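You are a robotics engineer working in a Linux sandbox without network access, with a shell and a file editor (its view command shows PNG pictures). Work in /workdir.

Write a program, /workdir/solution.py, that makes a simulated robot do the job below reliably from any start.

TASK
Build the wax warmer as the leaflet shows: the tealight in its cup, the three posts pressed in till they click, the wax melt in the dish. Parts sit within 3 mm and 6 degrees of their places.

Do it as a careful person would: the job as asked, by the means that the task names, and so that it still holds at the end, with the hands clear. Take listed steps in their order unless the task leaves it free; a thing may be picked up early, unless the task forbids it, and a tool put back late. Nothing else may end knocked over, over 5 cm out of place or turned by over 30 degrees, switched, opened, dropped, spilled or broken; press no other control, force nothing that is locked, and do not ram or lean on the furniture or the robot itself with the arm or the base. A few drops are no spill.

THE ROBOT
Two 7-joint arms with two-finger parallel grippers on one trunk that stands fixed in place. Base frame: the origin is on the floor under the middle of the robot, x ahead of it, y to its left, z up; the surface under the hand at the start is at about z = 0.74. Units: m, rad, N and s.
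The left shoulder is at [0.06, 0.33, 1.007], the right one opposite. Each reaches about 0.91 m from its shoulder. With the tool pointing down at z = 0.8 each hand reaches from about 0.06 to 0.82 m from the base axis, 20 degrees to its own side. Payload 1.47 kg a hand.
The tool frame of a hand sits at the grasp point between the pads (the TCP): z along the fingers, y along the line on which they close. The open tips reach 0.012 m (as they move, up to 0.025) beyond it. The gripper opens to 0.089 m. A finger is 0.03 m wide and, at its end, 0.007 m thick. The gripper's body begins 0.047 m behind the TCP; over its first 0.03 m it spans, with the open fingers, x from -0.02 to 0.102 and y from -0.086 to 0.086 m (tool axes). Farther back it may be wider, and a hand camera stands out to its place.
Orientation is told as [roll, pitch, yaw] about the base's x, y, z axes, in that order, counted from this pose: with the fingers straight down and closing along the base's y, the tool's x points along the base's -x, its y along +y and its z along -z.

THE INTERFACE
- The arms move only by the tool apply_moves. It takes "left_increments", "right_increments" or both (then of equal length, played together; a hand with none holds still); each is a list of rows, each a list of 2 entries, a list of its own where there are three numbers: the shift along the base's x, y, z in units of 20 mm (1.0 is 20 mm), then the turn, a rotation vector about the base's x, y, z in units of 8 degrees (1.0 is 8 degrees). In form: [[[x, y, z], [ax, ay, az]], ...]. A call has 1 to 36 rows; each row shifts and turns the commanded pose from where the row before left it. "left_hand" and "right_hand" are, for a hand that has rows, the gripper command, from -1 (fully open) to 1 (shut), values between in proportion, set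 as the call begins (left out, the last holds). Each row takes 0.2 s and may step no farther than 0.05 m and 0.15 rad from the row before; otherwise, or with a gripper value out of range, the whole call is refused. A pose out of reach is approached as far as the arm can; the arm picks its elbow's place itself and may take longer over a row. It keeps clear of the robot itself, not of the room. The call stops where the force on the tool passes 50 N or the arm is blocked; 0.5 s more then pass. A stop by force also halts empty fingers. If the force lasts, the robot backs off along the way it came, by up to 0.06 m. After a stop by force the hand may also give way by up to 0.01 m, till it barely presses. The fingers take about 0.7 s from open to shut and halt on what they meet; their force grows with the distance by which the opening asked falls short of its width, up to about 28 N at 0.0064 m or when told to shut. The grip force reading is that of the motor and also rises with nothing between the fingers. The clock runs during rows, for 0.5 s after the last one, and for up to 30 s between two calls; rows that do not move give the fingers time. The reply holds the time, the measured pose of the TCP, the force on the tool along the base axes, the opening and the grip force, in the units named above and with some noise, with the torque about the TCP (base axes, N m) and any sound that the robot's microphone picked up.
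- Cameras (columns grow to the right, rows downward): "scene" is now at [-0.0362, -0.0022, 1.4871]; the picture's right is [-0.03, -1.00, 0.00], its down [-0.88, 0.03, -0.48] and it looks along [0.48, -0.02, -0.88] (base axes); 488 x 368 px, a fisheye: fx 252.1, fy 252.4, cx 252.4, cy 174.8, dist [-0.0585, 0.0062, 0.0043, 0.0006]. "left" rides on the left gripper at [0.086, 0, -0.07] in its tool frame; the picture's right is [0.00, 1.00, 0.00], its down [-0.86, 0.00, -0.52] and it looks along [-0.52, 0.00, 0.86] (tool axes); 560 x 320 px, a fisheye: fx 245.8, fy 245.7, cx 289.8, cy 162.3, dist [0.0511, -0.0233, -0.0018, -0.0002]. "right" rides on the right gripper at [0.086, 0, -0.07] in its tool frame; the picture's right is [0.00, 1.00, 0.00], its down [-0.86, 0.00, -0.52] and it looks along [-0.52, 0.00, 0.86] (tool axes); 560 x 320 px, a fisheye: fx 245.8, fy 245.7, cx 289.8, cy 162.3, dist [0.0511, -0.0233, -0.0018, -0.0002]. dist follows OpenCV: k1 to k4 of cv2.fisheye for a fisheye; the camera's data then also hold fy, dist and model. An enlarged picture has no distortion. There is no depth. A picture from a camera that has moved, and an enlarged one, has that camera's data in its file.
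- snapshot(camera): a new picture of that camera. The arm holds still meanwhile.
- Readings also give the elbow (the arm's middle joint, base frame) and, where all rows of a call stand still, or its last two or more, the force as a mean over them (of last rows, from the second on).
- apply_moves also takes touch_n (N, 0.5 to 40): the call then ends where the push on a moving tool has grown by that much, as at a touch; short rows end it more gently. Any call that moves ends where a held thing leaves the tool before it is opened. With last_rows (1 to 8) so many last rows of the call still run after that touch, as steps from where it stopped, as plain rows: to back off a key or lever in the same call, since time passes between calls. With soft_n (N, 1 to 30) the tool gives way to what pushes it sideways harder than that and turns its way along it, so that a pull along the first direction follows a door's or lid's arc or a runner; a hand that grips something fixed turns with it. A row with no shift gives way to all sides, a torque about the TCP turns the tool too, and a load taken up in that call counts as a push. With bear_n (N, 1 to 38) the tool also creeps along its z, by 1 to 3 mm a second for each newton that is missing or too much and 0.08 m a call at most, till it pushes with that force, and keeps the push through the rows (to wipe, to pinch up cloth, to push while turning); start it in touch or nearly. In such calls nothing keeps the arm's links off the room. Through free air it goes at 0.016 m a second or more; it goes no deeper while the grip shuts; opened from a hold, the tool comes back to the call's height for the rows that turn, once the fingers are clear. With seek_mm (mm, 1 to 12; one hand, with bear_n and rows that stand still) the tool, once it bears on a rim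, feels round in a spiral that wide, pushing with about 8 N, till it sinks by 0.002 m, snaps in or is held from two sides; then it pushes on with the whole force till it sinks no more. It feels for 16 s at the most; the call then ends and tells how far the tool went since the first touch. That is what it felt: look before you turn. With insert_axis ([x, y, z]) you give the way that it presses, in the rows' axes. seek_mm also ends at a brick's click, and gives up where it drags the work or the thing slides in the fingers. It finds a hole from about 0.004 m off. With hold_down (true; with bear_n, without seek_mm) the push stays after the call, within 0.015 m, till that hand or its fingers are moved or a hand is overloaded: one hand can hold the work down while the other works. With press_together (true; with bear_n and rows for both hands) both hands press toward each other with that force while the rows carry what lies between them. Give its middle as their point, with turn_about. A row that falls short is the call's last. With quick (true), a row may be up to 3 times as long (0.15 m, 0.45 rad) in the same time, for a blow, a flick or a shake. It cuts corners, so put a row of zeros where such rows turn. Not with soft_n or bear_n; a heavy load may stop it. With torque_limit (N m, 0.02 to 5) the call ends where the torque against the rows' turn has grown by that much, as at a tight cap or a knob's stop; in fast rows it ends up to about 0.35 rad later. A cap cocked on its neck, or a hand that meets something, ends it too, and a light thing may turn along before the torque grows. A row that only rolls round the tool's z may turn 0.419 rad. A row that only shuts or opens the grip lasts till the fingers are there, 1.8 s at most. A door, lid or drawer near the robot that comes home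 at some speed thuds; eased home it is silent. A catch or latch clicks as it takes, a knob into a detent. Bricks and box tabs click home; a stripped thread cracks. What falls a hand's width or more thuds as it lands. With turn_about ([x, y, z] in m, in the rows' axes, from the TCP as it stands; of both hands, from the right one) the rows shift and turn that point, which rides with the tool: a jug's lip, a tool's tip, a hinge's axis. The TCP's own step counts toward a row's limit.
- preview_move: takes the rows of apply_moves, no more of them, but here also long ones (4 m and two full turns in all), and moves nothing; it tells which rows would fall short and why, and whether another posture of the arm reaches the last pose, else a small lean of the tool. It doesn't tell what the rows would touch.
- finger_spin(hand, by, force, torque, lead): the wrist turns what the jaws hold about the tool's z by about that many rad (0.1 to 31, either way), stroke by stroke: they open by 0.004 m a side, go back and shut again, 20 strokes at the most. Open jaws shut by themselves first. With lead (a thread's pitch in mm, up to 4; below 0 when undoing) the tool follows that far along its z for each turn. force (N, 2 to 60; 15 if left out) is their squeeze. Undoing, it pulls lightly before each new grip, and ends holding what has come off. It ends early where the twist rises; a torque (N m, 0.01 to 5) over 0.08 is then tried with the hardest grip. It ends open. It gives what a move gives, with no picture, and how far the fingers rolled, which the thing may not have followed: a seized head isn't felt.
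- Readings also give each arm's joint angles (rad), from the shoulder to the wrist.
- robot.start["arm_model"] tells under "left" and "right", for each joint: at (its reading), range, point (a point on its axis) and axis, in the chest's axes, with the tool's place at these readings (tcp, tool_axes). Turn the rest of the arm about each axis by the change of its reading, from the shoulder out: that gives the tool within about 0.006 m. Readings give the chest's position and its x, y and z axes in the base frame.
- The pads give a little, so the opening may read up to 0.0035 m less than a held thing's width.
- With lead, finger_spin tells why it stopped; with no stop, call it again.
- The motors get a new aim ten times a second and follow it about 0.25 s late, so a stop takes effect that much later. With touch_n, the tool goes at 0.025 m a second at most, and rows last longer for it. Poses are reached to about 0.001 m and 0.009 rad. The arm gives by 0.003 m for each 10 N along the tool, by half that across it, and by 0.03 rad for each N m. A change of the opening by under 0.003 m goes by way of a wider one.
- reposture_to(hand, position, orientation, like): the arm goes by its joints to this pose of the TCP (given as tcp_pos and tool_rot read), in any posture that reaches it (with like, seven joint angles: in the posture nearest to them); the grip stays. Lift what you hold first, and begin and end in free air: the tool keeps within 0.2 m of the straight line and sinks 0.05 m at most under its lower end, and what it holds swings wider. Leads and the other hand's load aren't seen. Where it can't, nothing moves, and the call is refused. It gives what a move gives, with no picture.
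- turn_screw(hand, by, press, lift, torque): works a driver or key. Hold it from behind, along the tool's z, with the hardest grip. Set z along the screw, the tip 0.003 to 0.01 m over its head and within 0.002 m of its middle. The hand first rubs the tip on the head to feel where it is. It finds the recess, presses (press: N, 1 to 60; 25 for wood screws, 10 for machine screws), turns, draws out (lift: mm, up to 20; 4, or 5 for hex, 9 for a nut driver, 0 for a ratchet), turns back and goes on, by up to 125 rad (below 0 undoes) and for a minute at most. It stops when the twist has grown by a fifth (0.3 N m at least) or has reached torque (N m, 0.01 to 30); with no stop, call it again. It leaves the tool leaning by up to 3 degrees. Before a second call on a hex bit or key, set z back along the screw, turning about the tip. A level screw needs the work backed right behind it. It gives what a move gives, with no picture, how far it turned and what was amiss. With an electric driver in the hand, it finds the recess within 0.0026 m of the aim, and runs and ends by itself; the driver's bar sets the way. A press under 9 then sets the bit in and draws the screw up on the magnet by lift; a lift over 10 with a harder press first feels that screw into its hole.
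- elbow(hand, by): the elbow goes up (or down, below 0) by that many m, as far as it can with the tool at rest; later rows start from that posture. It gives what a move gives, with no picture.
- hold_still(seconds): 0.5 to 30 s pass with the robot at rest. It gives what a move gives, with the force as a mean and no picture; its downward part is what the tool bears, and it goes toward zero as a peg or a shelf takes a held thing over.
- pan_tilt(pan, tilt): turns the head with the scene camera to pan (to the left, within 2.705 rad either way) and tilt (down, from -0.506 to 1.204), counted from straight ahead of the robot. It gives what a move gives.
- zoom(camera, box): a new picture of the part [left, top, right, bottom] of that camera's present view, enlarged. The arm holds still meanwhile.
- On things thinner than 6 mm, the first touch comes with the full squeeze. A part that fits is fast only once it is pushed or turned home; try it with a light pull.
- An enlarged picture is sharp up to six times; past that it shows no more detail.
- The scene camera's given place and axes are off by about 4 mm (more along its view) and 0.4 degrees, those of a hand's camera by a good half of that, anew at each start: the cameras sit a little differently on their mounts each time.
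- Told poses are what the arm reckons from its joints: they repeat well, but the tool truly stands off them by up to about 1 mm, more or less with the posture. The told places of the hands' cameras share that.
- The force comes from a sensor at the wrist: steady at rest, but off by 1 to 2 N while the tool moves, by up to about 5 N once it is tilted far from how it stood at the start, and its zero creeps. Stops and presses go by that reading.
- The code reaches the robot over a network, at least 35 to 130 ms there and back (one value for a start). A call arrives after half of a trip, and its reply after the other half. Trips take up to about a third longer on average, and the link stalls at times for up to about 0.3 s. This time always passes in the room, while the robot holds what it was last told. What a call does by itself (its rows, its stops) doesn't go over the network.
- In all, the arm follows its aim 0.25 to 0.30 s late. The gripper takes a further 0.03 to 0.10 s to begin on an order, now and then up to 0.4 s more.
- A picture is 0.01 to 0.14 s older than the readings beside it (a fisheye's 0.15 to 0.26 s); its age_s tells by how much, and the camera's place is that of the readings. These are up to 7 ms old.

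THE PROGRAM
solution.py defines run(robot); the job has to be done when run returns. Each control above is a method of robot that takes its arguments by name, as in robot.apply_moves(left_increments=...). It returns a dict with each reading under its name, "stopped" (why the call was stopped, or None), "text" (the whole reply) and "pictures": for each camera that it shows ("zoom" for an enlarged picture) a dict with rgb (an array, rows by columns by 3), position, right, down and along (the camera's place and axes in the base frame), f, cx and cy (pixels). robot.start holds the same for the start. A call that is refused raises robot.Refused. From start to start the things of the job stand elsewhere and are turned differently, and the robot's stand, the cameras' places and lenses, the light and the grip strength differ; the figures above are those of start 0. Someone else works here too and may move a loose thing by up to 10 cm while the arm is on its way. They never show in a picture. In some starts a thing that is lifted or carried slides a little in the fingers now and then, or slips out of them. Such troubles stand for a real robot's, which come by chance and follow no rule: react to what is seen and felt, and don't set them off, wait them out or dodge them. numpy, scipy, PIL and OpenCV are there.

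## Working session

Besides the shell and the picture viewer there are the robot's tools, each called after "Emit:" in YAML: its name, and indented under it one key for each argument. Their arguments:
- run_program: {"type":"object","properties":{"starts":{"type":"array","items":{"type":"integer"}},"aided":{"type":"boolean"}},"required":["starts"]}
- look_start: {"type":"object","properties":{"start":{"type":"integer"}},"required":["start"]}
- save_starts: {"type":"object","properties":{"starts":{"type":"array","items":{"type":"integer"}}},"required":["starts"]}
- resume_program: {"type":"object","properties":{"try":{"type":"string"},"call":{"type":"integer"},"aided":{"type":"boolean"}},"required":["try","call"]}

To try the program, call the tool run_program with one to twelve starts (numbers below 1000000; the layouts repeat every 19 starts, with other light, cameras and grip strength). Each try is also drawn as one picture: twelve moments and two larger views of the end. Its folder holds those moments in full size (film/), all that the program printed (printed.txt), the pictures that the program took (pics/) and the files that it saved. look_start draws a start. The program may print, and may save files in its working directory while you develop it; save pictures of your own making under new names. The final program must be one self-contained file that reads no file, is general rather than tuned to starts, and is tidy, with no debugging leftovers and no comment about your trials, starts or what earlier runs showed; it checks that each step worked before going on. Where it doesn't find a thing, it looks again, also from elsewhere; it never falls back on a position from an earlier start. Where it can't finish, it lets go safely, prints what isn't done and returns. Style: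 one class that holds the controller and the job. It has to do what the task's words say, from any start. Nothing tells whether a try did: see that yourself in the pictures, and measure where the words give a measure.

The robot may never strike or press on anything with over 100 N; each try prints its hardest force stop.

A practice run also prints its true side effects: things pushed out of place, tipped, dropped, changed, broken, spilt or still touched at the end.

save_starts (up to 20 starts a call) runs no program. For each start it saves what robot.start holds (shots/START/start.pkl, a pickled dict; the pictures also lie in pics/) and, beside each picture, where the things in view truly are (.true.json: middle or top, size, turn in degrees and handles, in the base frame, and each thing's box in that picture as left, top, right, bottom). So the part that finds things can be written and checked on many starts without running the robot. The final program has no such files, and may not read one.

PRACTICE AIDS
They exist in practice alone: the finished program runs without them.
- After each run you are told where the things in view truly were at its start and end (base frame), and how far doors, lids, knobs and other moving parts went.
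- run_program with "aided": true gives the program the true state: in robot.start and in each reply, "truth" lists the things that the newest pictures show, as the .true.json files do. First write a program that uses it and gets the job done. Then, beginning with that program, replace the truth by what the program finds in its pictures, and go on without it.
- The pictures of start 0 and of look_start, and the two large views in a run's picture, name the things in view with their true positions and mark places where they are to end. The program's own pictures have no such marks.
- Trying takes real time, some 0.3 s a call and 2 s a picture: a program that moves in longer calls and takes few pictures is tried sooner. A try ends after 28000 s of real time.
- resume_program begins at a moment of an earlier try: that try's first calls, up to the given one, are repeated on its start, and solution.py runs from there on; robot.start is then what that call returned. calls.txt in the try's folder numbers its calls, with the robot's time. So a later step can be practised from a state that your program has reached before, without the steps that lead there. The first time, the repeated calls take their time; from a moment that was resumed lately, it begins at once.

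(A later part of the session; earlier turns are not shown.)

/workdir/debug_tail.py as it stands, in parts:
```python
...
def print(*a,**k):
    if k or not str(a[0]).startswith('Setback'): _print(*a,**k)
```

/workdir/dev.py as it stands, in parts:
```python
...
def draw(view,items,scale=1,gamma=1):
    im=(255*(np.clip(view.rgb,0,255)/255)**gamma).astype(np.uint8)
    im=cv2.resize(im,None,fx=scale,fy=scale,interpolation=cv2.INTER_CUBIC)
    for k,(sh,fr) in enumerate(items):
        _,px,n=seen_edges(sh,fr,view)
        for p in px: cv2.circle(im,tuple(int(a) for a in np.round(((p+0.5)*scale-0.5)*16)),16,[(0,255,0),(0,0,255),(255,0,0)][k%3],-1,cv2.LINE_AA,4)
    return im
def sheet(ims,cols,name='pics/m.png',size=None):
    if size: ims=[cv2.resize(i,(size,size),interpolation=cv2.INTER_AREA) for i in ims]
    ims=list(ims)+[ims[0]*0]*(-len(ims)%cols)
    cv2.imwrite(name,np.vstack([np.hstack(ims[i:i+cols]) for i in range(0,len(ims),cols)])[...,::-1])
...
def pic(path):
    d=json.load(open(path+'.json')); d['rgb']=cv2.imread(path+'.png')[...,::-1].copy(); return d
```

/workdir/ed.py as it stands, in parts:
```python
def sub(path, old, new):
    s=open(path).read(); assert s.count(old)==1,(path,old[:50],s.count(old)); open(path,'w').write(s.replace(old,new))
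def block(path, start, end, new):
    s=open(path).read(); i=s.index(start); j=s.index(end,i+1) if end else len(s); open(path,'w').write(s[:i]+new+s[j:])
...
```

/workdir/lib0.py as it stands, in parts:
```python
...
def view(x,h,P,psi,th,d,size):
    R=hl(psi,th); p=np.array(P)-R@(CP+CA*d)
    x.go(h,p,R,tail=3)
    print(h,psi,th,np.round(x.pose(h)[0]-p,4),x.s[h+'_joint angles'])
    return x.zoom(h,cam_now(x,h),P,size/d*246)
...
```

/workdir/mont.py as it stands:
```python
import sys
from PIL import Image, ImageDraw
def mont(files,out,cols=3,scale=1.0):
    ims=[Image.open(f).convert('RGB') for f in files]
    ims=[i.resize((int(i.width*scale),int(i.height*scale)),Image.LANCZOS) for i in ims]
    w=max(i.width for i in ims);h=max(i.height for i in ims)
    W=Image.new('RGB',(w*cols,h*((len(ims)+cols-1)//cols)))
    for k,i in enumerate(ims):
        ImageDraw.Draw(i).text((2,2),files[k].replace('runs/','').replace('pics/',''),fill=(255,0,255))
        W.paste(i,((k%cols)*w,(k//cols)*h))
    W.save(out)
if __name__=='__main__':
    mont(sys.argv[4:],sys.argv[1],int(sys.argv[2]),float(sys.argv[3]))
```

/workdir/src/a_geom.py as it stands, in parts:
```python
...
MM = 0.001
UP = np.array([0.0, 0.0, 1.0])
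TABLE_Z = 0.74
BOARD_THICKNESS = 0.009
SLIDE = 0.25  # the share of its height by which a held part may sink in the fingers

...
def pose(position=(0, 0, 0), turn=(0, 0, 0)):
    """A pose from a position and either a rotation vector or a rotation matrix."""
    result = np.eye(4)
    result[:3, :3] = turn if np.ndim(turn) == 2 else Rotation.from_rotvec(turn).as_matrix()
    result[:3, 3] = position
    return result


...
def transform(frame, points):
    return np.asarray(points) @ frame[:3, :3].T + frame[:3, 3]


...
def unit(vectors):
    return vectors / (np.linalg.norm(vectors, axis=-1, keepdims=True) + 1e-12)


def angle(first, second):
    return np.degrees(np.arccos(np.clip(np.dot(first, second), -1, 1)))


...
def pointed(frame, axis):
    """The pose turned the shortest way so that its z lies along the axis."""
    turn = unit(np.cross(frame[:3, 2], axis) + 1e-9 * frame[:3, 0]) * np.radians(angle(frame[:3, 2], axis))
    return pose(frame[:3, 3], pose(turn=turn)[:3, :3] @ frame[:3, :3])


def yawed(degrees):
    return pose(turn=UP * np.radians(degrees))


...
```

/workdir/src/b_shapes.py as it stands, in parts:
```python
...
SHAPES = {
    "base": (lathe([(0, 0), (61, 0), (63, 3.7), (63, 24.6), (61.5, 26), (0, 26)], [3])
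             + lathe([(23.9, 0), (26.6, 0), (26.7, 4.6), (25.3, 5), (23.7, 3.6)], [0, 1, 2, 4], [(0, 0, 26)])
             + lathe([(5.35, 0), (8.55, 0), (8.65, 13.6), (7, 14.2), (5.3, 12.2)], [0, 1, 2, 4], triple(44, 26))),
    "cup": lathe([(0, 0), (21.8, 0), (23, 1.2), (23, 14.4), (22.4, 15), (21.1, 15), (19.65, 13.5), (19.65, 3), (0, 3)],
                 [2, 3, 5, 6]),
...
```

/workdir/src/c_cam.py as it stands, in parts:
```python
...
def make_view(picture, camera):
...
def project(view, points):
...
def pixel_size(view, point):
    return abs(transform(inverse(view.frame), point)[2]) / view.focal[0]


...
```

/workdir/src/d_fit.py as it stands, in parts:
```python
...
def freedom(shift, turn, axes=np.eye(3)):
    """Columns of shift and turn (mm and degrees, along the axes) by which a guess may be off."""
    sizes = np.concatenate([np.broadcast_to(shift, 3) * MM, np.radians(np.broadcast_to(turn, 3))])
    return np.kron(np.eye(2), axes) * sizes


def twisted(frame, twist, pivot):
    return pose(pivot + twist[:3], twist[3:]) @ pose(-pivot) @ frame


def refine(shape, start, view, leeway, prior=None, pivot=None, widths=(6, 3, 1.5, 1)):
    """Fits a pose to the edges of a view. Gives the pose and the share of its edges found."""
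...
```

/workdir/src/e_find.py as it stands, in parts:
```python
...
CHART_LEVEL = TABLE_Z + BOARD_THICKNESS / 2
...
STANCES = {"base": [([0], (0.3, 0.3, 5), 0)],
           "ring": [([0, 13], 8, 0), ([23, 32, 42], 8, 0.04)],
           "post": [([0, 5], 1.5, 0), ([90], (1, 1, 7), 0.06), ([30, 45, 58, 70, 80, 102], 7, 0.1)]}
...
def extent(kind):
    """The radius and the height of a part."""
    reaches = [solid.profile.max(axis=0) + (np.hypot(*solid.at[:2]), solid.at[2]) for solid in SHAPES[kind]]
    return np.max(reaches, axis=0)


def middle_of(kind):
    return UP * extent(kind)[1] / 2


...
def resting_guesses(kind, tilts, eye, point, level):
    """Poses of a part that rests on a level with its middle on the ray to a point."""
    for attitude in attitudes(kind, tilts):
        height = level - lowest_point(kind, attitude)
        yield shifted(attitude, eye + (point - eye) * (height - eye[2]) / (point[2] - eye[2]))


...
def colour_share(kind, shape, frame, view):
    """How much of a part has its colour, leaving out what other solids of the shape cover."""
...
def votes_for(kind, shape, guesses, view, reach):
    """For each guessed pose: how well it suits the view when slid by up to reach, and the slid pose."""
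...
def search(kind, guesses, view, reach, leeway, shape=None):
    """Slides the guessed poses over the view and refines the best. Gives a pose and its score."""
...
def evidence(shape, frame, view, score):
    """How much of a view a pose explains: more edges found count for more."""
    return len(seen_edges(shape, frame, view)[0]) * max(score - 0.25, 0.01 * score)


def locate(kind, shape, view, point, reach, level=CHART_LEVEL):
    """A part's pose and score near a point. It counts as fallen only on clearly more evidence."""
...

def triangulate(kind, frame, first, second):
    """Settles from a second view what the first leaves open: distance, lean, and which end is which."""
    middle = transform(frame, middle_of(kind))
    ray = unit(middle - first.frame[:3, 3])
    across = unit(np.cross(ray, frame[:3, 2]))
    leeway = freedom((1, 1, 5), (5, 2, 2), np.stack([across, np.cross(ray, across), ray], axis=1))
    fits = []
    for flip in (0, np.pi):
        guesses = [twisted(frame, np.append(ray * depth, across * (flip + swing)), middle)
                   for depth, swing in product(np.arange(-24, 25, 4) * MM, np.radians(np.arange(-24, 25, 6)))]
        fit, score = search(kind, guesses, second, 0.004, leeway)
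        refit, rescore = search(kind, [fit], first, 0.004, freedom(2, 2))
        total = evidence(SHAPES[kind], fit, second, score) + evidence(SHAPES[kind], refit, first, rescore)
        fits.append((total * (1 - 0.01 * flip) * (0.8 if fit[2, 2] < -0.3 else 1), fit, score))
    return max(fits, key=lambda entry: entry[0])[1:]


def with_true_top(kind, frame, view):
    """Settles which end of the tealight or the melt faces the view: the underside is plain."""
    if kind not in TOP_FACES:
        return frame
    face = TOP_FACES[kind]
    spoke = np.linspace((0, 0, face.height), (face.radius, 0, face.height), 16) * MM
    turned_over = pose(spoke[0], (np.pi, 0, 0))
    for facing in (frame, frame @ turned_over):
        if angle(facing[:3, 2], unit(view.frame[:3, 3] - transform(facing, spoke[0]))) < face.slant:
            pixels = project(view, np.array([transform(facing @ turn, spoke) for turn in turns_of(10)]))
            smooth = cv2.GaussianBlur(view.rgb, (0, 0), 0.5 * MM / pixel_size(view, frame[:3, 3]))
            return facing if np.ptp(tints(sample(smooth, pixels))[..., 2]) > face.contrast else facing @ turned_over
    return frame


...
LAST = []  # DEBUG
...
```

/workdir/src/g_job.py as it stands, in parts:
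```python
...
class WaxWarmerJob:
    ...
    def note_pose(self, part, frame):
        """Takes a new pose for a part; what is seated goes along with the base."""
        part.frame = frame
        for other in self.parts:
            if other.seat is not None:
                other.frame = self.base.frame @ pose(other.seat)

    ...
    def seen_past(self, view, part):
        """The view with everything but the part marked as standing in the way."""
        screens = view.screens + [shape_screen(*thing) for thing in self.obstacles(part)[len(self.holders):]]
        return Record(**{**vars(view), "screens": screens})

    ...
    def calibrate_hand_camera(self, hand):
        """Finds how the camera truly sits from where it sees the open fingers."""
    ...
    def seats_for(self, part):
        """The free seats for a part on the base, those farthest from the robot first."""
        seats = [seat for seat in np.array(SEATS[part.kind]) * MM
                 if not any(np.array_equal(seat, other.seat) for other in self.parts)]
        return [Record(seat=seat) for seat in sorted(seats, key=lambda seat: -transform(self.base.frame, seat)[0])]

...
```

```bash
cd /workdir && python mont.py pics/m.png 4 0.6 runs/039_start246/v0{22,23,29,30}* runs/039_start250/v0{22,23,26,27}* runs/039_start253/v0{21,22}* runs/039_start251/v0{20,21}* && grep -E 'v0(29|22|21)$' runs/039_start{246,250,253}/log.txt
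```

```text
runs/039_start246/log.txt:278s c109 second left post 0.16 | err [-63.4 -28.2  70.5] tilt 17.2 90 v021
runs/039_start246/log.txt:307s c117 inspect left post 0.39 | err [-5.  10.5 11.8] tilt 102.1 90 v022
runs/039_start246/log.txt:376s c144 inspect right post 0.57 | err [-0.2  0.2  1.6] tilt 89.7 90 v029
runs/039_start250/log.txt:249s c107 second right post 0.11 | err [-132.5   -5.7   49.2] tilt 177.0 90 v021
runs/039_start250/log.txt:301s c115 inspect left post 0.51 | err [ 0.1 -1.6 -1.1] tilt 90.5 90 v022
runs/039_start250/log.txt:382s c139 second right post 0.56 | err [-0.   1.2 -2.9] tilt 92.3 90 v029
runs/039_start253/log.txt:266s c109 inspect right post 0.41 | err [ 0.7 -0.1 -0.8] tilt 90.5 90 v021
runs/039_start253/log.txt:276s c113 second left post 0.59 | err [ 2.3 -1.6 -9.1] tilt 80.2 90 v022
runs/039_start253/log.txt:479s c149 second right post 0.46 | err [ 1.1  0.5 -2.9] tilt 92.6 90 v029
```

View /workdir/pics/m.png

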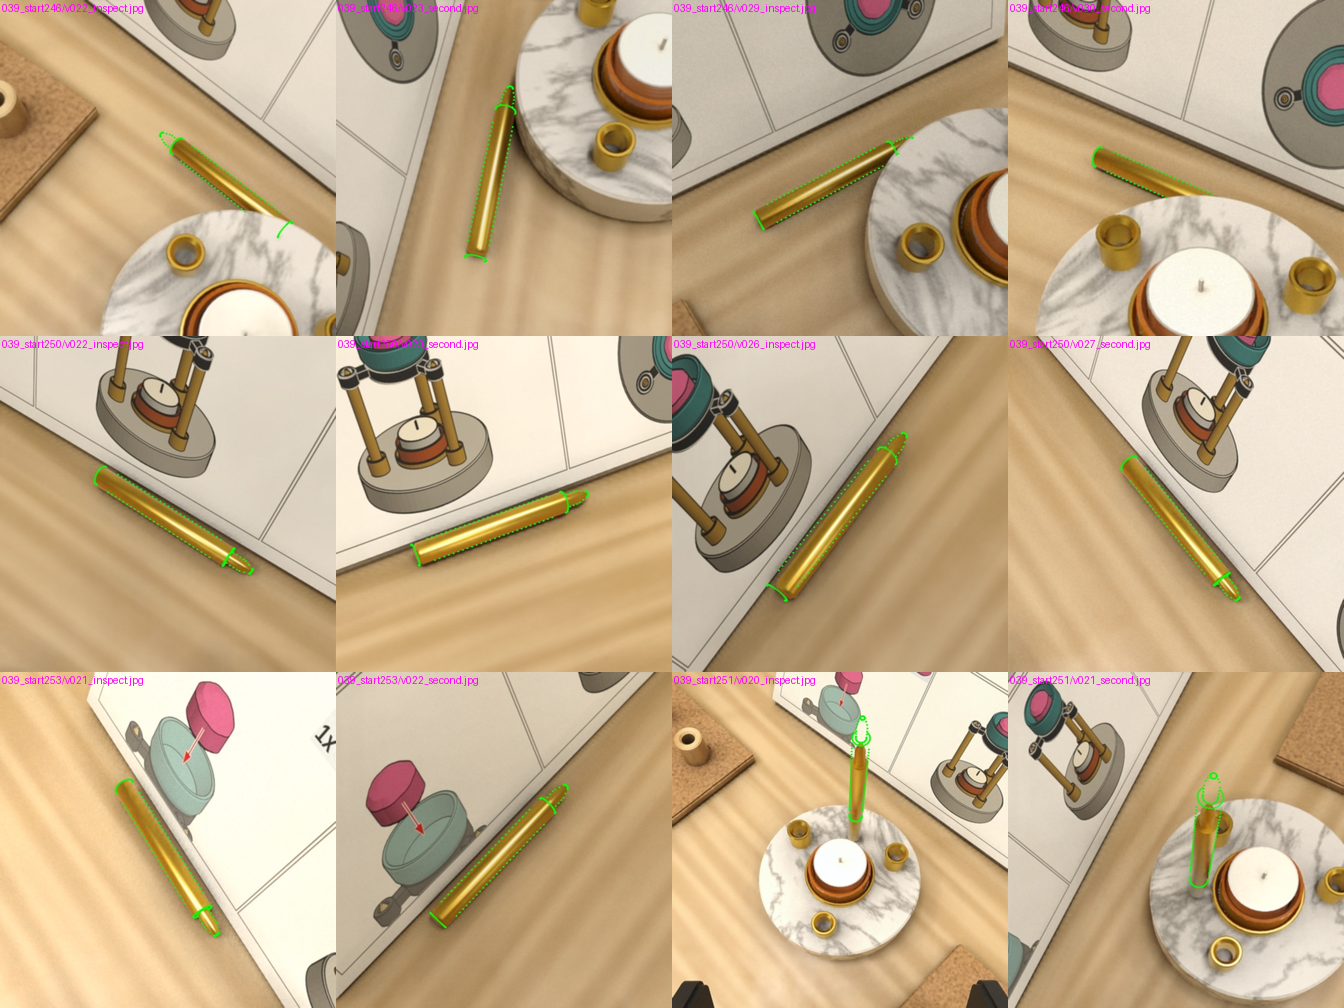

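```bash
cd /workdir && ls runs/039_start251/pics | sed -n 1,70p | tr '\n' ' '; python mont.py pics/m.png 2 1.2 runs/039_start251/v0{20,21}*; cat t4.py
```

```text
000_left.json 000_left.png 000_right.json 000_right.png 000_scene.json 000_scene.png 005_zoom.json 005_zoom.png 009_zoom.json 009_zoom.png 011_scene.json 011_scene.png 012_zoom.json 012_zoom.png 013_zoom.json 013_zoom.png 014_zoom.json 014_zoom.png 017_zoom.json 017_zoom.png 021_scene.json 021_scene.png 022_zoom.json 022_zoom.png 023_zoom.json 023_zoom.png 024_zoom.json 024_zoom.png 025_scene.json 025_scene.png 026_zoom.json 026_zoom.png 027_zoom.json 027_zoom.png 028_zoom.json 028_zoom.png 031_zoom.json 031_zoom.png 035_zoom.json 035_zoom.png 044_zoom.json 044_zoom.png 045_zoom.json 045_zoom.png 047_zoom.json 047_zoom.png 057_zoom.json 057_zoom.png 058_zoom.json 058_zoom.png 062_scene.json 062_scene.png 063_zoom.json 063_zoom.png 064_zoom.json 064_zoom.png 065_zoom.json 065_zoom.png 068_zoom.json 068_zoom.png 071_zoom.json 071_zoom.png 080_zoom.json 080_zoom.png 081_zoom.json 081_zoom.png 083_zoom.json 083_zoom.png 092_zoom.json 092_zoom.png # notes (dev)
from dev import *
class Fake:
    Refused=Exception
WaxWarmerJob.note=lambda s,*a,**k:SC.append(a[2]) if a[0]=='spot' else None
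def job(s):
    D=data(s); r=Fake(); r.start=pickle.load(open(f'shots/{s}/start.pkl','rb')); J=WaxWarmerJob(r)
    J.scene_views=lambda:[make_view(p,J.cameras['scene']) for p in [D['scene']]+D['tiles']]
    V=J.scene_views(); J.relief=relief(chart(V),covered_by([],None)); J.spot(J.base,V,chart(V),[]); B=true_pose(D['T']['warmer base'][0])
    J.cameras['scene'].correction=pose(difference(J.base.frame,B)[0]@V[0].frame[:3,:3]); J.base.frame=B
    J.survey(J.base); return J,D
SC=[]
if __name__=='__main__':
  for s in map(int,sys.argv[1:]):
    SC.clear(); t=time.time(); J,D=job(s); out=[f"{SC[0]:.2f} {np.linalg.norm(J.cameras['scene'].correction[:3,3])*1000:.0f}"]
    for p,sc in zip(J.parts,SC[1:]):
        if p.frame is None: out.append(p.kind+' MISS'); continue
        tt=min((t for n in NAMES if NAMES[n]==p.kind for t in D['T'][n]),key=lambda t:np.linalg.norm(p.frame[:3,3]-t['centre']))
        e=(transform(p.frame,middle_of(p.kind))-transform(true_pose(tt),middle_of(p.kind)))*1000
        out.append(f"{p.kind[:2]} {sc:.2f} {e[0]:.0f},{e[1]:.0f},{e[2]:.0f} t{angle(p.frame[:3,2],UP)-tt['tilt']:.0f}")
    print(s,'|'.join(out),f'{time.time()-t:.0f}s',flush=True)
```

View /workdir/pics/m.png

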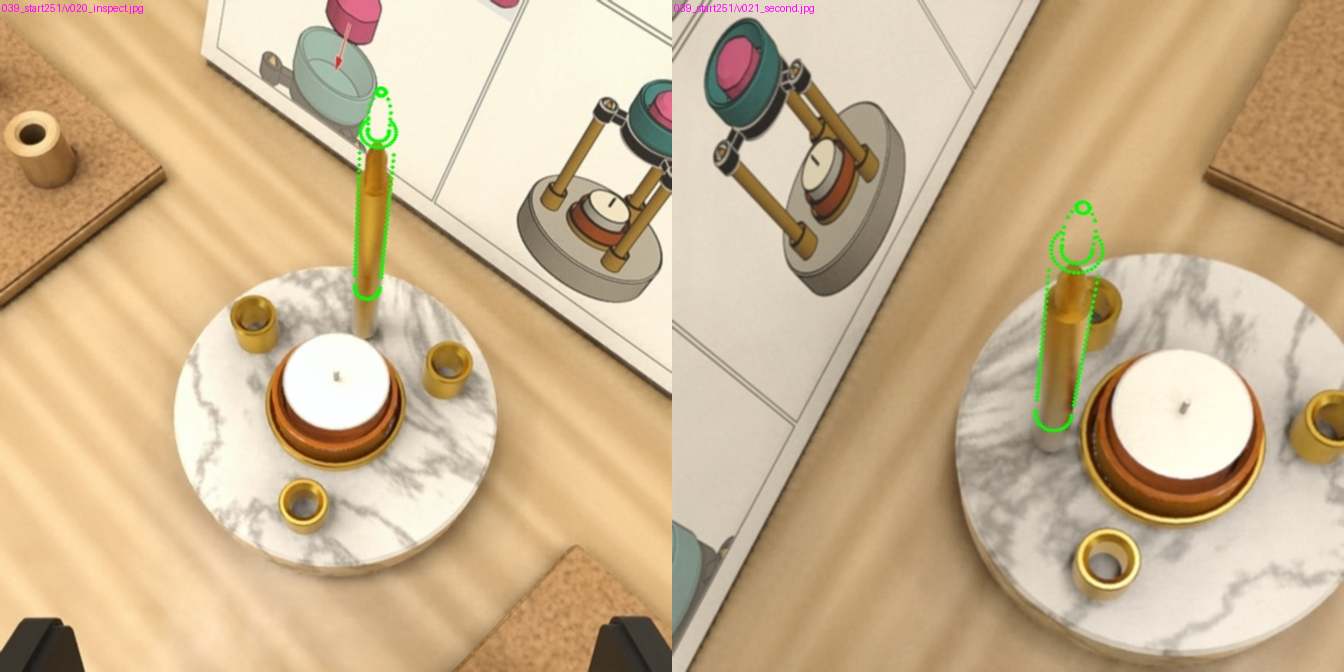

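```bash
cd /workdir && grep -h "DROP post" runs/*/log.txt | cut -c1-110 | head -50; cat h_resume.py; python - <<'E'
import json,glob
n=0
for f in sorted(glob.glob('shots/*/*.true.json')+glob.glob('shots/*/pics/*.true.json')):
    d=json.load(open(f))
    L=d if isinstance(d,list) else d.get('things',d)
    for t in L:
        if 'leaflet' in t['name'] and n<4: print(f,t); n+=1
E
sed -n 92,100p runs/039_start250/calls.txt | cut -c1-200; cat dev.py
```

```text
205s c95 DROP post 14 15 [ 0.695 -0.105  0.893] [([0.685, -0.119, 0.774], 90)]
326s c152 DROP post 8 14 [ 0.653 -0.016  0.883] [([0.649, -0.009, 0.75], 99)]
576s c251 DROP post 1 14 [0.71  0.003 0.875] []
183s c94 DROP post 8 14 [ 0.629 -0.011  0.892] [([0.702, -0.004, 0.749], 97)]
192s c96 DROP post 9 17 [ 0.758 -0.04   0.894] []
297s c146 DROP post 2 9 [ 0.737 -0.026  0.875] []
393s c195 DROP post 9 18 [ 0.714 -0.043  0.883] []
333s c156 DROP post 4 14 [0.554 0.161 0.869] [([0.591, 0.267, 0.754], 90)]
542s c236 DROP post 19 20 [0.411 0.024 0.889] [([0.358, -0.225, 0.745], 90)]
171s c94 DROP post 5 15 []
273s c144 DROP post 10 14 []
384s c204 DROP post 13 14 [(array([30.,  9., 34.]), 91)]
186s c96 DROP post 2 15 []
293s c147 DROP post 7 8 [(array([ -5., 116.,  14.]), 90)]
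564s c258 DROP post 12 22 []
175s c94 DROP post 7 15 []
332s c145 DROP post 1 12 []
422s c194 DROP post 3 16 [(array([77., 63., 10.]), 98)]
185s c92 DROP post 12 15 []
775s c215 DROP post 6 14 []
892s c274 DROP post 2 17 []
183s c93 DROP post 10 14 []
355s c163 DROP post 7 18 [(array([ 16., 100.,  22.]), 80)]
470s c222 DROP post 2 9 [(array([ 19., 106.,  14.]), 90)]
167s c94 DROP post 7 11 [(array([75., 25., 22.]), 65)]
431s c182 DROP post 4 16 []
532s c232 DROP post 5 20 [(array([ 10., 119.,  13.]), 90)]
494s c181 DROP post 8 12 []
212s c94 DROP post 3 9 []
319s c144 DROP post 10 20 []
245s c93 DROP post 11 13 []
2227s c474 DROP post 8 12 []
249s c96 DROP post 7 13 [(array([67., 45.,  6.]), 90)]
228s c96 DROP post 7 10 [(array([174.,  -3.,   4.]), 90)]
239s c94 DROP post 11 13 []
207s c95 DROP post 13 15 []
339s c154 DROP post 10 14 [(array([174.,  36.,   4.]), 90)]
220s c92 DROP post 5 10 [(array([214.,  33.,   5.]), 90)]
_init=WaxWarmerJob.__init__
def _init2(self,robot):
    S=dict(robot.start); S0=_pk.load(open('/workdir/shots/0/start.pkl','rb'))
    if 'arm_model' not in S: S['arm_model']=S0['arm_model']
    S['pictures']=S0['pictures']; robot.start=S
    _init(self,robot)
    for h in HANDS: self.park(h)
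    T=self.call('snapshot',camera='scene')['truth']
    t=next(t for t in T if t['name']=='warmer base'); self.base.frame=pose(t['centre'])@yawed(t['yaw']+90)@pose((0,0,-0.02))
    for p in self.parts:
        for g in self.seats_for(p):
            if any(_NAMES.get(t['name'])==p.kind and t['tilt']<3 and np.linalg.norm(transform(self.base.frame,g.seat+middle_of(p.kind))-t['centre'])<(0.014 if p.kind=='ring' else 0.004) for t in T): p.seat=g.seat; break
    self.note_pose(self.base,self.base.frame); self.note('RESUME',[p.kind for p in self.parts if p.seat is not None])
WaxWarmerJob.__init__=_init2
_inst=WaxWarmerJob.install
WaxWarmerJob.install=lambda s,p:p.seat is not None or _inst(s,p)
shots/15/pics/000_left.true.json {'name': 'wax warmer leaflet', 'centre': [0.814, 0.076, 0.873], 'size': [0.42, 0.193, 0.265], 'yaw': -94.0, 'tilt': 0, 'foot_top_z': [0.74, 1.005], 'box': [132, 212, 327, 311]}
shots/15/pics/000_right.true.json {'name': 'wax warmer leaflet', 'centre': [0.814, 0.076, 0.873], 'size': [0.42, 0.193, 0.265], 'yaw': -94.0, 'tilt': 0, 'foot_top_z': [0.74, 1.005], 'box': [284, 202, 505, 334]}
shots/15/pics/000_scene.true.json {'name': 'wax warmer leaflet', 'centre': [0.814, 0.076, 0.873], 'size': [0.42, 0.193, 0.265], 'yaw': -94.0, 'tilt': 0, 'foot_top_z': [0.74, 1.005], 'box': [185, 45, 297, 121]}
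shots/2/pics/000_left.true.json {'name': 'wax warmer leaflet', 'centre': [0.857, 0.15, 0.873], 'size': [0.42, 0.193, 0.265], 'yaw': -89.0, 'tilt': 0, 'foot_top_z': [0.74, 1.005], 'box': [155, 224, 379, 332]}
92 168.4 s apply_moves
93 170.6 s apply_moves
94 172.2 s apply_moves
95 172.3 s snapshot
96 172.4 s snapshot
97 174.2 s apply_moves
98 176.2 s apply_moves
99 178.8 s apply_moves
100 178.9 s zoom
import pickle,sys,glob,time,json
for f in sorted(glob.glob('/workdir/src/[a-g]_*.py')): exec(compile(open(f).read(),f,'exec'))
np.set_printoptions(precision=4,suppress=True,linewidth=200)
def draw(view,items,scale=1,gamma=1):
    im=(255*(np.clip(view.rgb,0,255)/255)**gamma).astype(np.uint8)
    im=cv2.resize(im,None,fx=scale,fy=scale,interpolation=cv2.INTER_CUBIC)
    for k,(sh,fr) in enumerate(items):
        _,px,n=seen_edges(sh,fr,view)
        for p in px: cv2.circle(im,tuple(int(a) for a in np.round(((p+0.5)*scale-0.5)*16)),16,[(0,255,0),(0,0,255),(255,0,0)][k%3],-1,cv2.LINE_AA,4)
    return im
def sheet(ims,cols,name='pics/m.png',size=None):
    if size: ims=[cv2.resize(i,(size,size),interpolation=cv2.INTER_AREA) for i in ims]
    ims=list(ims)+[ims[0]*0]*(-len(ims)%cols)
    cv2.imwrite(name,np.vstack([np.hstack(ims[i:i+cols]) for i in range(0,len(ims),cols)])[...,::-1])
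NAMES={'warmer base':'base','amber candle cup':'cup','white tealight':'tealight','three-armed ring':'ring','melt dish':'dish','flower wax melt':'melt','brass post':'post'}
def true_pose(t):
    k=NAMES[t['name']]; F=pose(t['centre'])@yawed(t['yaw']+(90 if k in('base','ring') else 0))
    return F@pose((-0.011 if k=='ring' else 0,0,-t['size'][2]/2))
def data(s): return pickle.load(open(glob.glob(f'/workdir/runs/0[01][901]_start{s}/d.pkl')[0],'rb'))
def unpack(v):
    v=Record(**v); v.rgb=np.float32(cv2.imdecode(v.rgb,1)); v.screens=[]; return v
def kept(f):
    d=pickle.load(open(f,'rb')); J=WaxWarmerJob.__new__(WaxWarmerJob); J.readings=d['readings']; J.holders=[]; J.bias=d['bias']
    J.base,*J.parts=[Record(kind=k,frame=fr,seat=s) for k,fr,s in d['parts']]
    part=next(p for p in J.parts if p.seat is None); return d,J,part
def truth_err(J,kind,f):
    c=transform(f,middle_of(kind)); T=[t for t in J.readings['truth'] if NAMES.get(t['name'])==kind]
    if not T: return None
    t=min(T,key=lambda t:np.linalg.norm(c-t['centre']))
    if kind=='ring': c=min((transform(f@yawed(y),(0.011,0,0.005)) for y in(0,120,240)),key=lambda p:np.linalg.norm(p-t['centre']))
    return np.round((c-t['centre'])*1000,1),round(angle(f[:3,2],UP),1),t['tilt']
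def pic(path):
    d=json.load(open(path+'.json')); d['rgb']=cv2.imread(path+'.png')[...,::-1].copy(); return d
```

```bash
cd /workdir && ls runs/039_start253/film | head -20; python mont.py pics/m.png 2 0.7 $(ls runs/039_start253/film/* | tail -2)
```

```text
00_0s.png
01_44s.png
02_84s.png
03_162s.png
04_252s.png
05_401s.png
06_612s.png
07_772s.png
08_910s.png
09_1239s.png
10_1499s.png
11_1700s.png
```

View /workdir/pics/m.png

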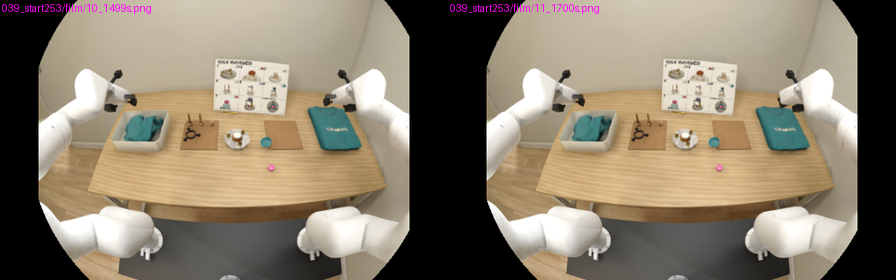

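```bash
cd /workdir && cp -r src old/src_039 && cat > t25.py <<'E'
from dev import *
import re,os
class Fake: Refused=Exception
WaxWarmerJob.note=lambda *a,**k:None
CASES={'039_start246':((0.714,-0.028,100),lambda c:(0.781,0.017,0.745) if c<124 else (0.786,0.016,0.745),90),
'039_start250':((0.621,0.005,-98),lambda c:(0.794,0.001,0.745),90),
'039_start253':((0.582,-0.036,106),lambda c:(0.795,-0.003,0.745),90),
'039_start251':((0.742,-0.137,1),lambda c:(0.773,-0.121,0.811),0)}
def load(run):
    d='runs/'+run; Z=[int(l.split()[0]) for l in open(d+'/calls.txt') if l.split()[-1]=='zoom' and l[0].isdigit()]
    P=sorted(glob.glob(d+'/pics/*_zoom.png'),key=lambda f:int(os.path.basename(f).split('_')[0])); assert len(Z)==len(P),(len(Z),len(P))
    Z={c:p[:-4] for c,p in zip(Z,P)}
    r=Fake(); r.start=pickle.load(open('shots/0/start.pkl','rb')); r.start['pictures']={n:pic(d+'/pics/000_'+n) for n in('scene','left','right')}
    J=WaxWarmerJob(r); J.move=lambda *a,**k:None; L=[l.split() for l in open(d+'/log.txt')]
    for w in L:
        if w[2]=='calibrate': J.call=lambda *a,**k:{'pictures':{'zoom':pic(Z[int(w[1][1:])])}}; J.calibrate_hand_camera(w[3])
    b,T,tilt=CASES[run]; J.base.frame=pose((b[0],b[1],0.74))@yawed(b[2]+90)
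    for p in J.parts[:2]: p.seat=J.seats_for(p)[0].seat
    J.note_pose(J.base,J.base.frame)
    V=lambda w:J.seen_past(make_view(pic(Z[int(w[1][1:])]),J.cameras[w[3]]),J.parts[2])
    for w,n in zip(L,L[1:]):
        if w[2]=='inspect' and w[4]=='post':
            c=int(w[1][1:]); v=V(w); t=np.array(T(c))
            if c>95 and np.linalg.norm(project(v,t)-280)*pixel_size(v,t)<0.06: yield c,v,V(n) if n[2]=='second' else None,t,tilt
def E(f,t): return f"{np.round((transform(f,middle_of('post'))-t)*1000).astype(int)} {angle(f[:3,2],UP):.0f} {np.degrees(np.arctan2(f[1,2],f[0,2])):.0f}"
if __name__=='__main__':
  for run in sys.argv[1:]:
    run='039_start'+run; print(run)
    for k,(c,v,s,t,tilt) in enumerate(load(run)):
        if k>=int(os.environ.get('N',8)): break
        level=CHART_LEVEL if tilt else 0.77; z=0.745 if tilt else 0.79
        ray=v.frame[:3,:3]@np.append((280-v.centre)/v.focal,1); point=v.frame[:3,3]+ray*(z-v.frame[2,3])/ray[2]
        t0=time.time(); f,sc=locate('post',SHAPES['post'],v,point,0.03 if tilt else 0.06,level); out=f'c{c} first {sc:.2f} {E(f,t)}'
        if s: f,sc=triangulate('post',f,v,s); out+=f' | second {sc:.2f} {E(f,t)}'
        print(' ',out,f'{time.time()-t0:.0f}s',flush=True)
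E
python t25.py 246 250 > o1 2>&1 & cd /workdir; python t25.py 253 251 > o2 2>&1; wait; cat o1 o2
```

```text
039_start246
  c105 first 0.61 [-2 -9  5] 90 -93 | second 0.71 [0 1 2] 75 -100 4s
  c117 first 0.42 [-3  5  8] 90 -93 | second 0.47 [ 3  7 -7] 93 86 2s
  c132 first 0.57 [-3 -8  4] 90 -94 | second 0.71 [0 1 0] 83 -97 4s
  c144 first 0.61 [0 0 1] 90 -94 | second 0.72 [ 2  2 -5] 86 -97 3s
  c148 first 0.63 [-1  0  1] 90 -94 2s
  c156 first 0.63 [0 0 2] 90 -94 | second 0.73 [ 2  3 -5] 86 -97 2s
  c160 first 0.64 [-1 -1  1] 90 -94 1s
  c168 first 0.62 [0 0 2] 90 -94 | second 0.72 [ 1  2 -4] 85 -97 3s
039_start250
  c115 first 0.51 [ 0 -2 -1] 90 -89 | second 0.71 [-3  0  3] 90 -89 3s
  c119 first 0.60 [-1 -1  1] 91 -89 | second 0.63 [ 1  4 -5] 91 -89 3s
  c127 first 0.33 [-1  3  6] 90 -90 | second 0.54 [  2   2 -10] 104 -85 2s
  c135 first 0.33 [0 1 4] 91 -91 | second 0.54 [ 0  2 -5] 93 -88 3s
  c143 first 0.32 [-1  3  6] 90 -91 | second 0.53 [ 2  2 -9] 105 -85 3s
  c157 first 0.31 [-2  3  6] 90 -91 | second 0.54 [  2   2 -10] 104 -85 4s
  c183 first 0.63 [0 2 2] 90 -89 2s
  c216 first 0.31 [-1  3  6] 90 -91 | second 0.53 [ 2  2 -9] 103 -85 3s
039_start253
  c109 first 0.41 [ 2  0 -1] 90 -96 | second 0.57 [ 3 -1 -7] 82 -98 2s
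  c123 first 0.39 [ 1  0 -1] 90 -96 | second 0.55 [ 2 -1 -5] 84 -98 2s
  c145 first 0.30 [1 4 6] 90 -98 | second 0.45 [ 4  2 -9] 103 -93 4s
  c157 first 0.43 [-1  0 -1] 90 -95 | second 0.57 [ 0  0 -6] 83 -98 3s
  c173 first 0.38 [-1  0 -1] 91 -96 | second 0.60 [ 1 -1 -9] 80 -99 2s
  c181 first 0.27 [-1  4  6] 90 -99 | second 0.37 [ 0  0 -5] 78 87 3s
  c235 first 0.42 [-1  0 -1] 91 -96 | second 0.58 [ 0 -1 -6] 83 -98 2s
  c253 first 0.41 [-3  5  5] 89 -96 | second 0.47 [ 0  1 -6] 98 -94 4s
039_start251
  c101 first 0.38 [11  7  6] 2 -144 | second 0.21 [ 1 -2 19] 0 145 4s
  c113 first 0.21 [  2   2 -36] 90 -113 3s
  c121 first 0.20 [-22 -40   3] 6 -10 2s
  c131 first 0.22 [ 29 -21 -37] 90 -36 2s
  c135 first 0.14 [  8  -2 -14] 58 172 2s
  c164 first 0.40 [27 21 -4] 45 -139 | second 0.08 [15 16  7] 141 41 5s
  c176 first 0.22 [  9  16 -35] 90 64 2s
  c184 first 0.22 [  9  16 -35] 90 64 2s
```

```bash
cd /workdir && cat ed.py && python - <<'E'
from ed import *
block(E,'def triangulate(','def with_true_top(','''def steady_posts(frame, view):
    """Poses of a post that stands plumb or lies flat on one of the levels, about where the view shows it."""
    eye, (radius, length) = view.frame[:3, 3], extent("post")
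    for level, slide in product(LEVELS, np.arange(-18, 19, 6) * MM):
        rays = transform(frame, np.outer((slide, slide + length), UP)) - eye
        ends = eye + rays * (level + radius - eye[2]) / rays[:, 2:]
        for foot, tip in (ends, ends[::-1]):
            yield pose(foot - radius * UP)
            yield pointed(pose((foot + tip) / 2), unit(tip - foot)) @ pose(-middle_of("post"))


def steady_post_fits(frame, first, second):
    """The evidence, pose and score of those steady poses that suit both views best."""
    shape, views, guesses = SHAPES["post"], (first, second), list(steady_posts(frame, first))
    votes = np.sum([[vote for vote, _ in votes_for("post", shape, guesses, view, 0.002)] for view in views], axis=0)
    for k, (lead, other) in product(np.argsort(-votes)[:8], (views, views[::-1])):
        fit, score = refine(shape, guesses[k], lead, freedom((4, 4, 0.3), (0.3, 0.3, 4)), widths=(8, 6, 3, 1.5, 1))
        refit, rescore = refine(shape, fit, other, freedom(1, 0.5), widths=(3, 1.5, 1))
        yield evidence(shape, fit, lead, score) + evidence(shape, refit, other, rescore), fit, (score, rescore)


def triangulate(kind, frame, first, second):
    """Settles from a second view what the first leaves open: distance, lean, and which end is which."""
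    middle = transform(frame, middle_of(kind))
    ray = unit(middle - first.frame[:3, 3])
    across = unit(np.cross(ray, frame[:3, 2]))
    leeway = freedom((1, 1, 5), (5, 2, 2), np.stack([across, np.cross(ray, across), ray], axis=1))
    fits = []
    for flip in (0, np.pi):
        guesses = [twisted(frame, np.append(ray * depth, across * (flip + swing)), middle)
                   for depth, swing in product(np.arange(-24, 25, 4) * MM, np.radians(np.arange(-24, 25, 6)))]
        fit, score = search(kind, guesses, second, 0.004, leeway)
        refit, rescore = search(kind, [fit], first, 0.004, freedom(2, 2))
        total = evidence(SHAPES[kind], fit, second, score) + evidence(SHAPES[kind], refit, first, rescore)
        fits.append((total * (1 - 0.01 * flip) * (0.8 if fit[2, 2] < -0.3 else 1), fit, score))
    LAST[:] = [max(fits, key=lambda entry: entry[0])[0]]  # DEBUG
    return max(fits, key=lambda entry: entry[0])[1:]


''')
sub(A,'SLIDE = 0.25','LEVELS = (TABLE_Z, TABLE_Z + BOARD_THICKNESS, TABLE_Z + 0.026)  # the table, a board, the warmer\'s base\nSLIDE = 0.25')
s=open('t25.py').read()
s=s.replace("        print(' ',out","        if s: ev,f,sc=max(steady_post_fits(f0,v,s),key=lambda e:e[0]); out+=f' ev {LAST[0]:.0f} | steady {ev:.0f} {np.round(sc,2)} {E(f,t)}'\n        print(' ',out").replace("        if s: f,sc=tri","        f0=f\n        if s: f,sc=tri")
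s=s.replace("if c>95 and","if c>95 and n[2]=='second' and")
open('t25.py','w').write(s)
E
grep -n "def with_true_top" src/e_find.py; python t25.py 246 250 > o1 2>&1 & cd /workdir; python t25.py 253 251 > o2 2>&1; wait; cat o1 o2
```

```text
def sub(path, old, new):
    s=open(path).read(); assert s.count(old)==1,(path,old[:50],s.count(old)); open(path,'w').write(s.replace(old,new))
def block(path, start, end, new):
    s=open(path).read(); i=s.index(start); j=s.index(end,i+1) if end else len(s); open(path,'w').write(s[:i]+new+s[j:])
A,B,C,D,E,F,G=['/workdir/src/'+n+'.py' for n in 'a_geom b_shapes c_cam d_fit e_find f_arm g_job'.split()]
197:def with_true_top(kind, frame, view):
039_start246
  c105 first 0.61 [-2 -9  5] 90 -93 | second 0.71 [0 1 2] 75 -100 ev 65 | steady 58 [0.63 0.45] [ 2 12  0] 90 87 4s
  c117 first 0.42 [-3  5  8] 90 -93 | second 0.47 [ 3  7 -7] 93 86 ev 57 | steady 61 [0.61 0.51] [ 1 -3  0] 90 -93 3s
  c132 first 0.57 [-3 -8  4] 90 -94 | second 0.71 [0 1 0] 83 -97 ev 70 | steady 64 [0.63 0.47] [ 1 13  0] 90 86 5s
  c144 first 0.61 [0 0 1] 90 -94 | second 0.72 [ 2  2 -5] 86 -97 ev 69 | steady 58 [0.64 0.6 ] [0 0 0] 90 -94 4s
  c156 first 0.63 [0 0 2] 90 -94 | second 0.73 [ 2  3 -5] 86 -97 ev 72 | steady 45 [0.56 0.08] [ 2 12  0] 90 86 3s
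  c168 first 0.62 [0 0 2] 90 -94 | second 0.72 [ 1  2 -4] 85 -97 ev 69 | steady 60 [0.65 0.62] [1 0 0] 90 -94 4s
  c180 first 0.60 [0 0 2] 90 -94 | second 0.73 [ 2  2 -5] 86 -96 ev 72 | steady 59 [0.63 0.62] [1 0 0] 90 -94 5s
  c192 first 0.60 [0 0 2] 90 -94 | second 0.72 [ 3  2 -7] 88 -95 ev 59 | steady 56 [0.53 0.46] [ 2 12  0] 90 86 4s
039_start250
  c115 first 0.51 [ 0 -2 -1] 90 -89 | second 0.71 [-3  0  3] 90 -89 ev 103 | steady 98 [0.55 0.69] [ 0 -2  0] 90 -89 4s
  c119 first 0.60 [-1 -1  1] 91 -89 | second 0.63 [ 1  4 -5] 91 -89 ev 105 | steady 103 [0.64 0.62] [-1 -1  0] 90 -89 3s
  c127 first 0.33 [-1  3  6] 90 -90 | second 0.54 [  2   2 -10] 104 -85 ev 55 | steady 78 [0.53 0.56] [-1  0  0] 90 -89 3s
  c135 first 0.33 [0 1 4] 91 -91 | second 0.54 [ 0  2 -5] 93 -88 ev 60 | steady 79 [0.53 0.56] [-1  0  0] 90 -89 3s
  c143 first 0.32 [-1  3  6] 90 -91 | second 0.53 [ 2  2 -9] 105 -85 ev 51 | steady 78 [0.52 0.57] [0 0 0] 90 -89 4s
  c157 first 0.31 [-2  3  6] 90 -91 | second 0.54 [  2   2 -10] 104 -85 ev 41 | steady 81 [0.53 0.57] [-1  0  0] 90 -89 4s
  c216 first 0.31 [-1  3  6] 90 -91 | second 0.53 [ 2  2 -9] 103 -85 ev 48 | steady 80 [0.55 0.55] [0 0 0] 90 -89 4s
039_start253
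  c109 first 0.41 [ 2  0 -1] 90 -96 | second 0.57 [ 3 -1 -7] 82 -98 ev 75 | steady 69 [0.49 0.54] [2 0 0] 90 -96 4s
  c123 first 0.39 [ 1  0 -1] 90 -96 | second 0.55 [ 2 -1 -5] 84 -98 ev 65 | steady 68 [0.49 0.52] [1 0 0] 90 -96 5s
  c145 first 0.30 [1 4 6] 90 -98 | second 0.45 [ 4  2 -9] 103 -93 ev 55 | steady 76 [0.49 0.59] [1 0 0] 90 -96 4s
  c157 first 0.43 [-1  0 -1] 90 -95 | second 0.57 [ 0  0 -6] 83 -98 ev 69 | steady 72 [0.48 0.57] [-2  0  0] 90 -95 5s
  c173 first 0.38 [-1  0 -1] 91 -96 | second 0.60 [ 1 -1 -9] 80 -99 ev 77 | steady 71 [0.47 0.56] [-1  0  0] 90 -96 5s
  c181 first 0.27 [-1  4  6] 90 -99 | second 0.37 [ 0  0 -5] 78 87 ev 25 | steady 39 [0.41 0.38] [0 2 9] 90 84 4s
  c235 first 0.42 [-1  0 -1] 91 -96 | second 0.58 [ 0 -1 -6] 83 -98 ev 81 | steady 71 [0.47 0.57] [-1  0  0] 90 -96 3s
  c253 first 0.41 [-3  5  5] 89 -96 | second 0.47 [ 0  1 -6] 98 -94 ev 69 | steady 77 [0.48 0.61] [-1  0  0] 90 -96 4s
039_start251
  c101 first 0.38 [11  7  6] 2 -144 | second 0.21 [ 1 -2 19] 0 145 ev 3 | steady 77 [0.52 0.51] [ 0 -1  0] 0 177 4s
  c164 first 0.40 [27 21 -4] 45 -139 | second 0.08 [15 16  7] 141 41 ev 31 | steady 1 [0.26 0.04] [ 65  53 -57] 90 44 5s
  c229 first 0.39 [27 20 -3] 45 -139 | second 0.09 [ 9 12 15] 39 -140 ev 18 | steady 1 [0.18 0.21] [ 49  40 -40] 90 -142 5s
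  c265 first 0.19 [  9  16 -40] 91 62 | second 0.09 [ 12   5 -21] 72 -114 ev 1 | steady 14 [0.22 0.38] [  0  -3 -17] 0 174 4s
  c300 first 0.40 [9 6 3] 1 -176 | second 0.29 [-1  3 10] 1 125 ev 20 | steady 80 [0.53 0.52] [ 0 -1  0] 0 -179 5s
  c347 first 0.39 [10  6  3] 1 -167 | second 0.31 [-1  2  7] 1 124 ev 38 | steady 81 [0.53 0.52] [ 1 -2  0] 0 -67 6s
  c412 first 0.39 [10  6  3] 1 179 | second 0.31 [-1  2  8] 1 124 ev 15 | steady 79 [0.52 0.52] [ 1 -1  0] 0 -177 8s
```

```bash
cd /workdir && cat > t26.py <<'E'
from t25 import *
ims=[]
for c,v,s,t,tilt in load('039_start251'):
    if c not in(101,164,229,300): continue
    ray=v.frame[:3,:3]@np.append((280-v.centre)/v.focal,1); point=v.frame[:3,3]+ray*(0.79-v.frame[2,3])/ray[2]
    T=pose(t)@pose(-middle_of('post'))
    print(c,v.rgb.shape,'truth vote',[(round(float(a),2),E(f,t)) for r in (0.002,0.01,0.06) for a,f in votes_for('post',SHAPES['post'],[T],v,r)],'colour',colour_share('post',SHAPES['post'],T,v))
    it=[]
    for tilts,turn,h in STANCES['post']:
        f,sc=search('post',resting_guesses('post',tilts,v.frame[:3,3],point,0.77),v,0.06,freedom((6,6,3),turn)); print('   ',round(sc,2),E(f,t),round(evidence(SHAPES['post'],f,v,sc-h))); it.append((SHAPES['post'],f))
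    ims.append(draw(v,it))
sheet(ims[:2],2)
E
python t26.py
```

```text
101 (560, 560, 3) truth vote [(0.74, '[ 1 -1  0] 0 0'), (0.81, '[ 2 -2  0] 0 0'), (0.81, '[ 2 -2  0] 0 0')] colour 0.41588592529296875
    0.38 [11  7  6] 2 -144 20
    0.37 [ 24  18 -33] 89 39 6
    0.48 [26 20 -3] 45 -139 18
164 (560, 560, 3) truth vote [(0.69, '[ 1 -1  0] 0 0'), (0.81, '[ 2 -2  0] 0 0'), (0.81, '[ 2 -2  0] 0 0')] colour 0.4207456111907959
    0.39 [11  6  6] 2 -144 20
    0.39 [ 16  11 -36] 90 -136 8
    0.5 [27 21 -4] 45 -139 21
229 (560, 560, 3) truth vote [(0.64, '[ 1 -1  0] 0 0'), (0.83, '[ 2 -2  0] 0 0'), (0.83, '[ 2 -2  0] 0 0')] colour 0.4321656823158264
    0.37 [11  6  6] 1 -136 18
    0.42 [ 16  10 -35] 90 -136 11
    0.49 [27 20 -3] 45 -139 20
300 (560, 560, 3) truth vote [(0.73, '[ 1 -1  0] 0 0'), (0.8, '[ 1 -2  0] 0 0'), (0.8, '[ 1 -2  0] 0 0')] colour 0.4121260643005371
    0.4 [9 6 3] 1 -176 23
    0.41 [ 16  11 -36] 90 -136 9
    0.49 [26 20 -3] 45 -139 20
```

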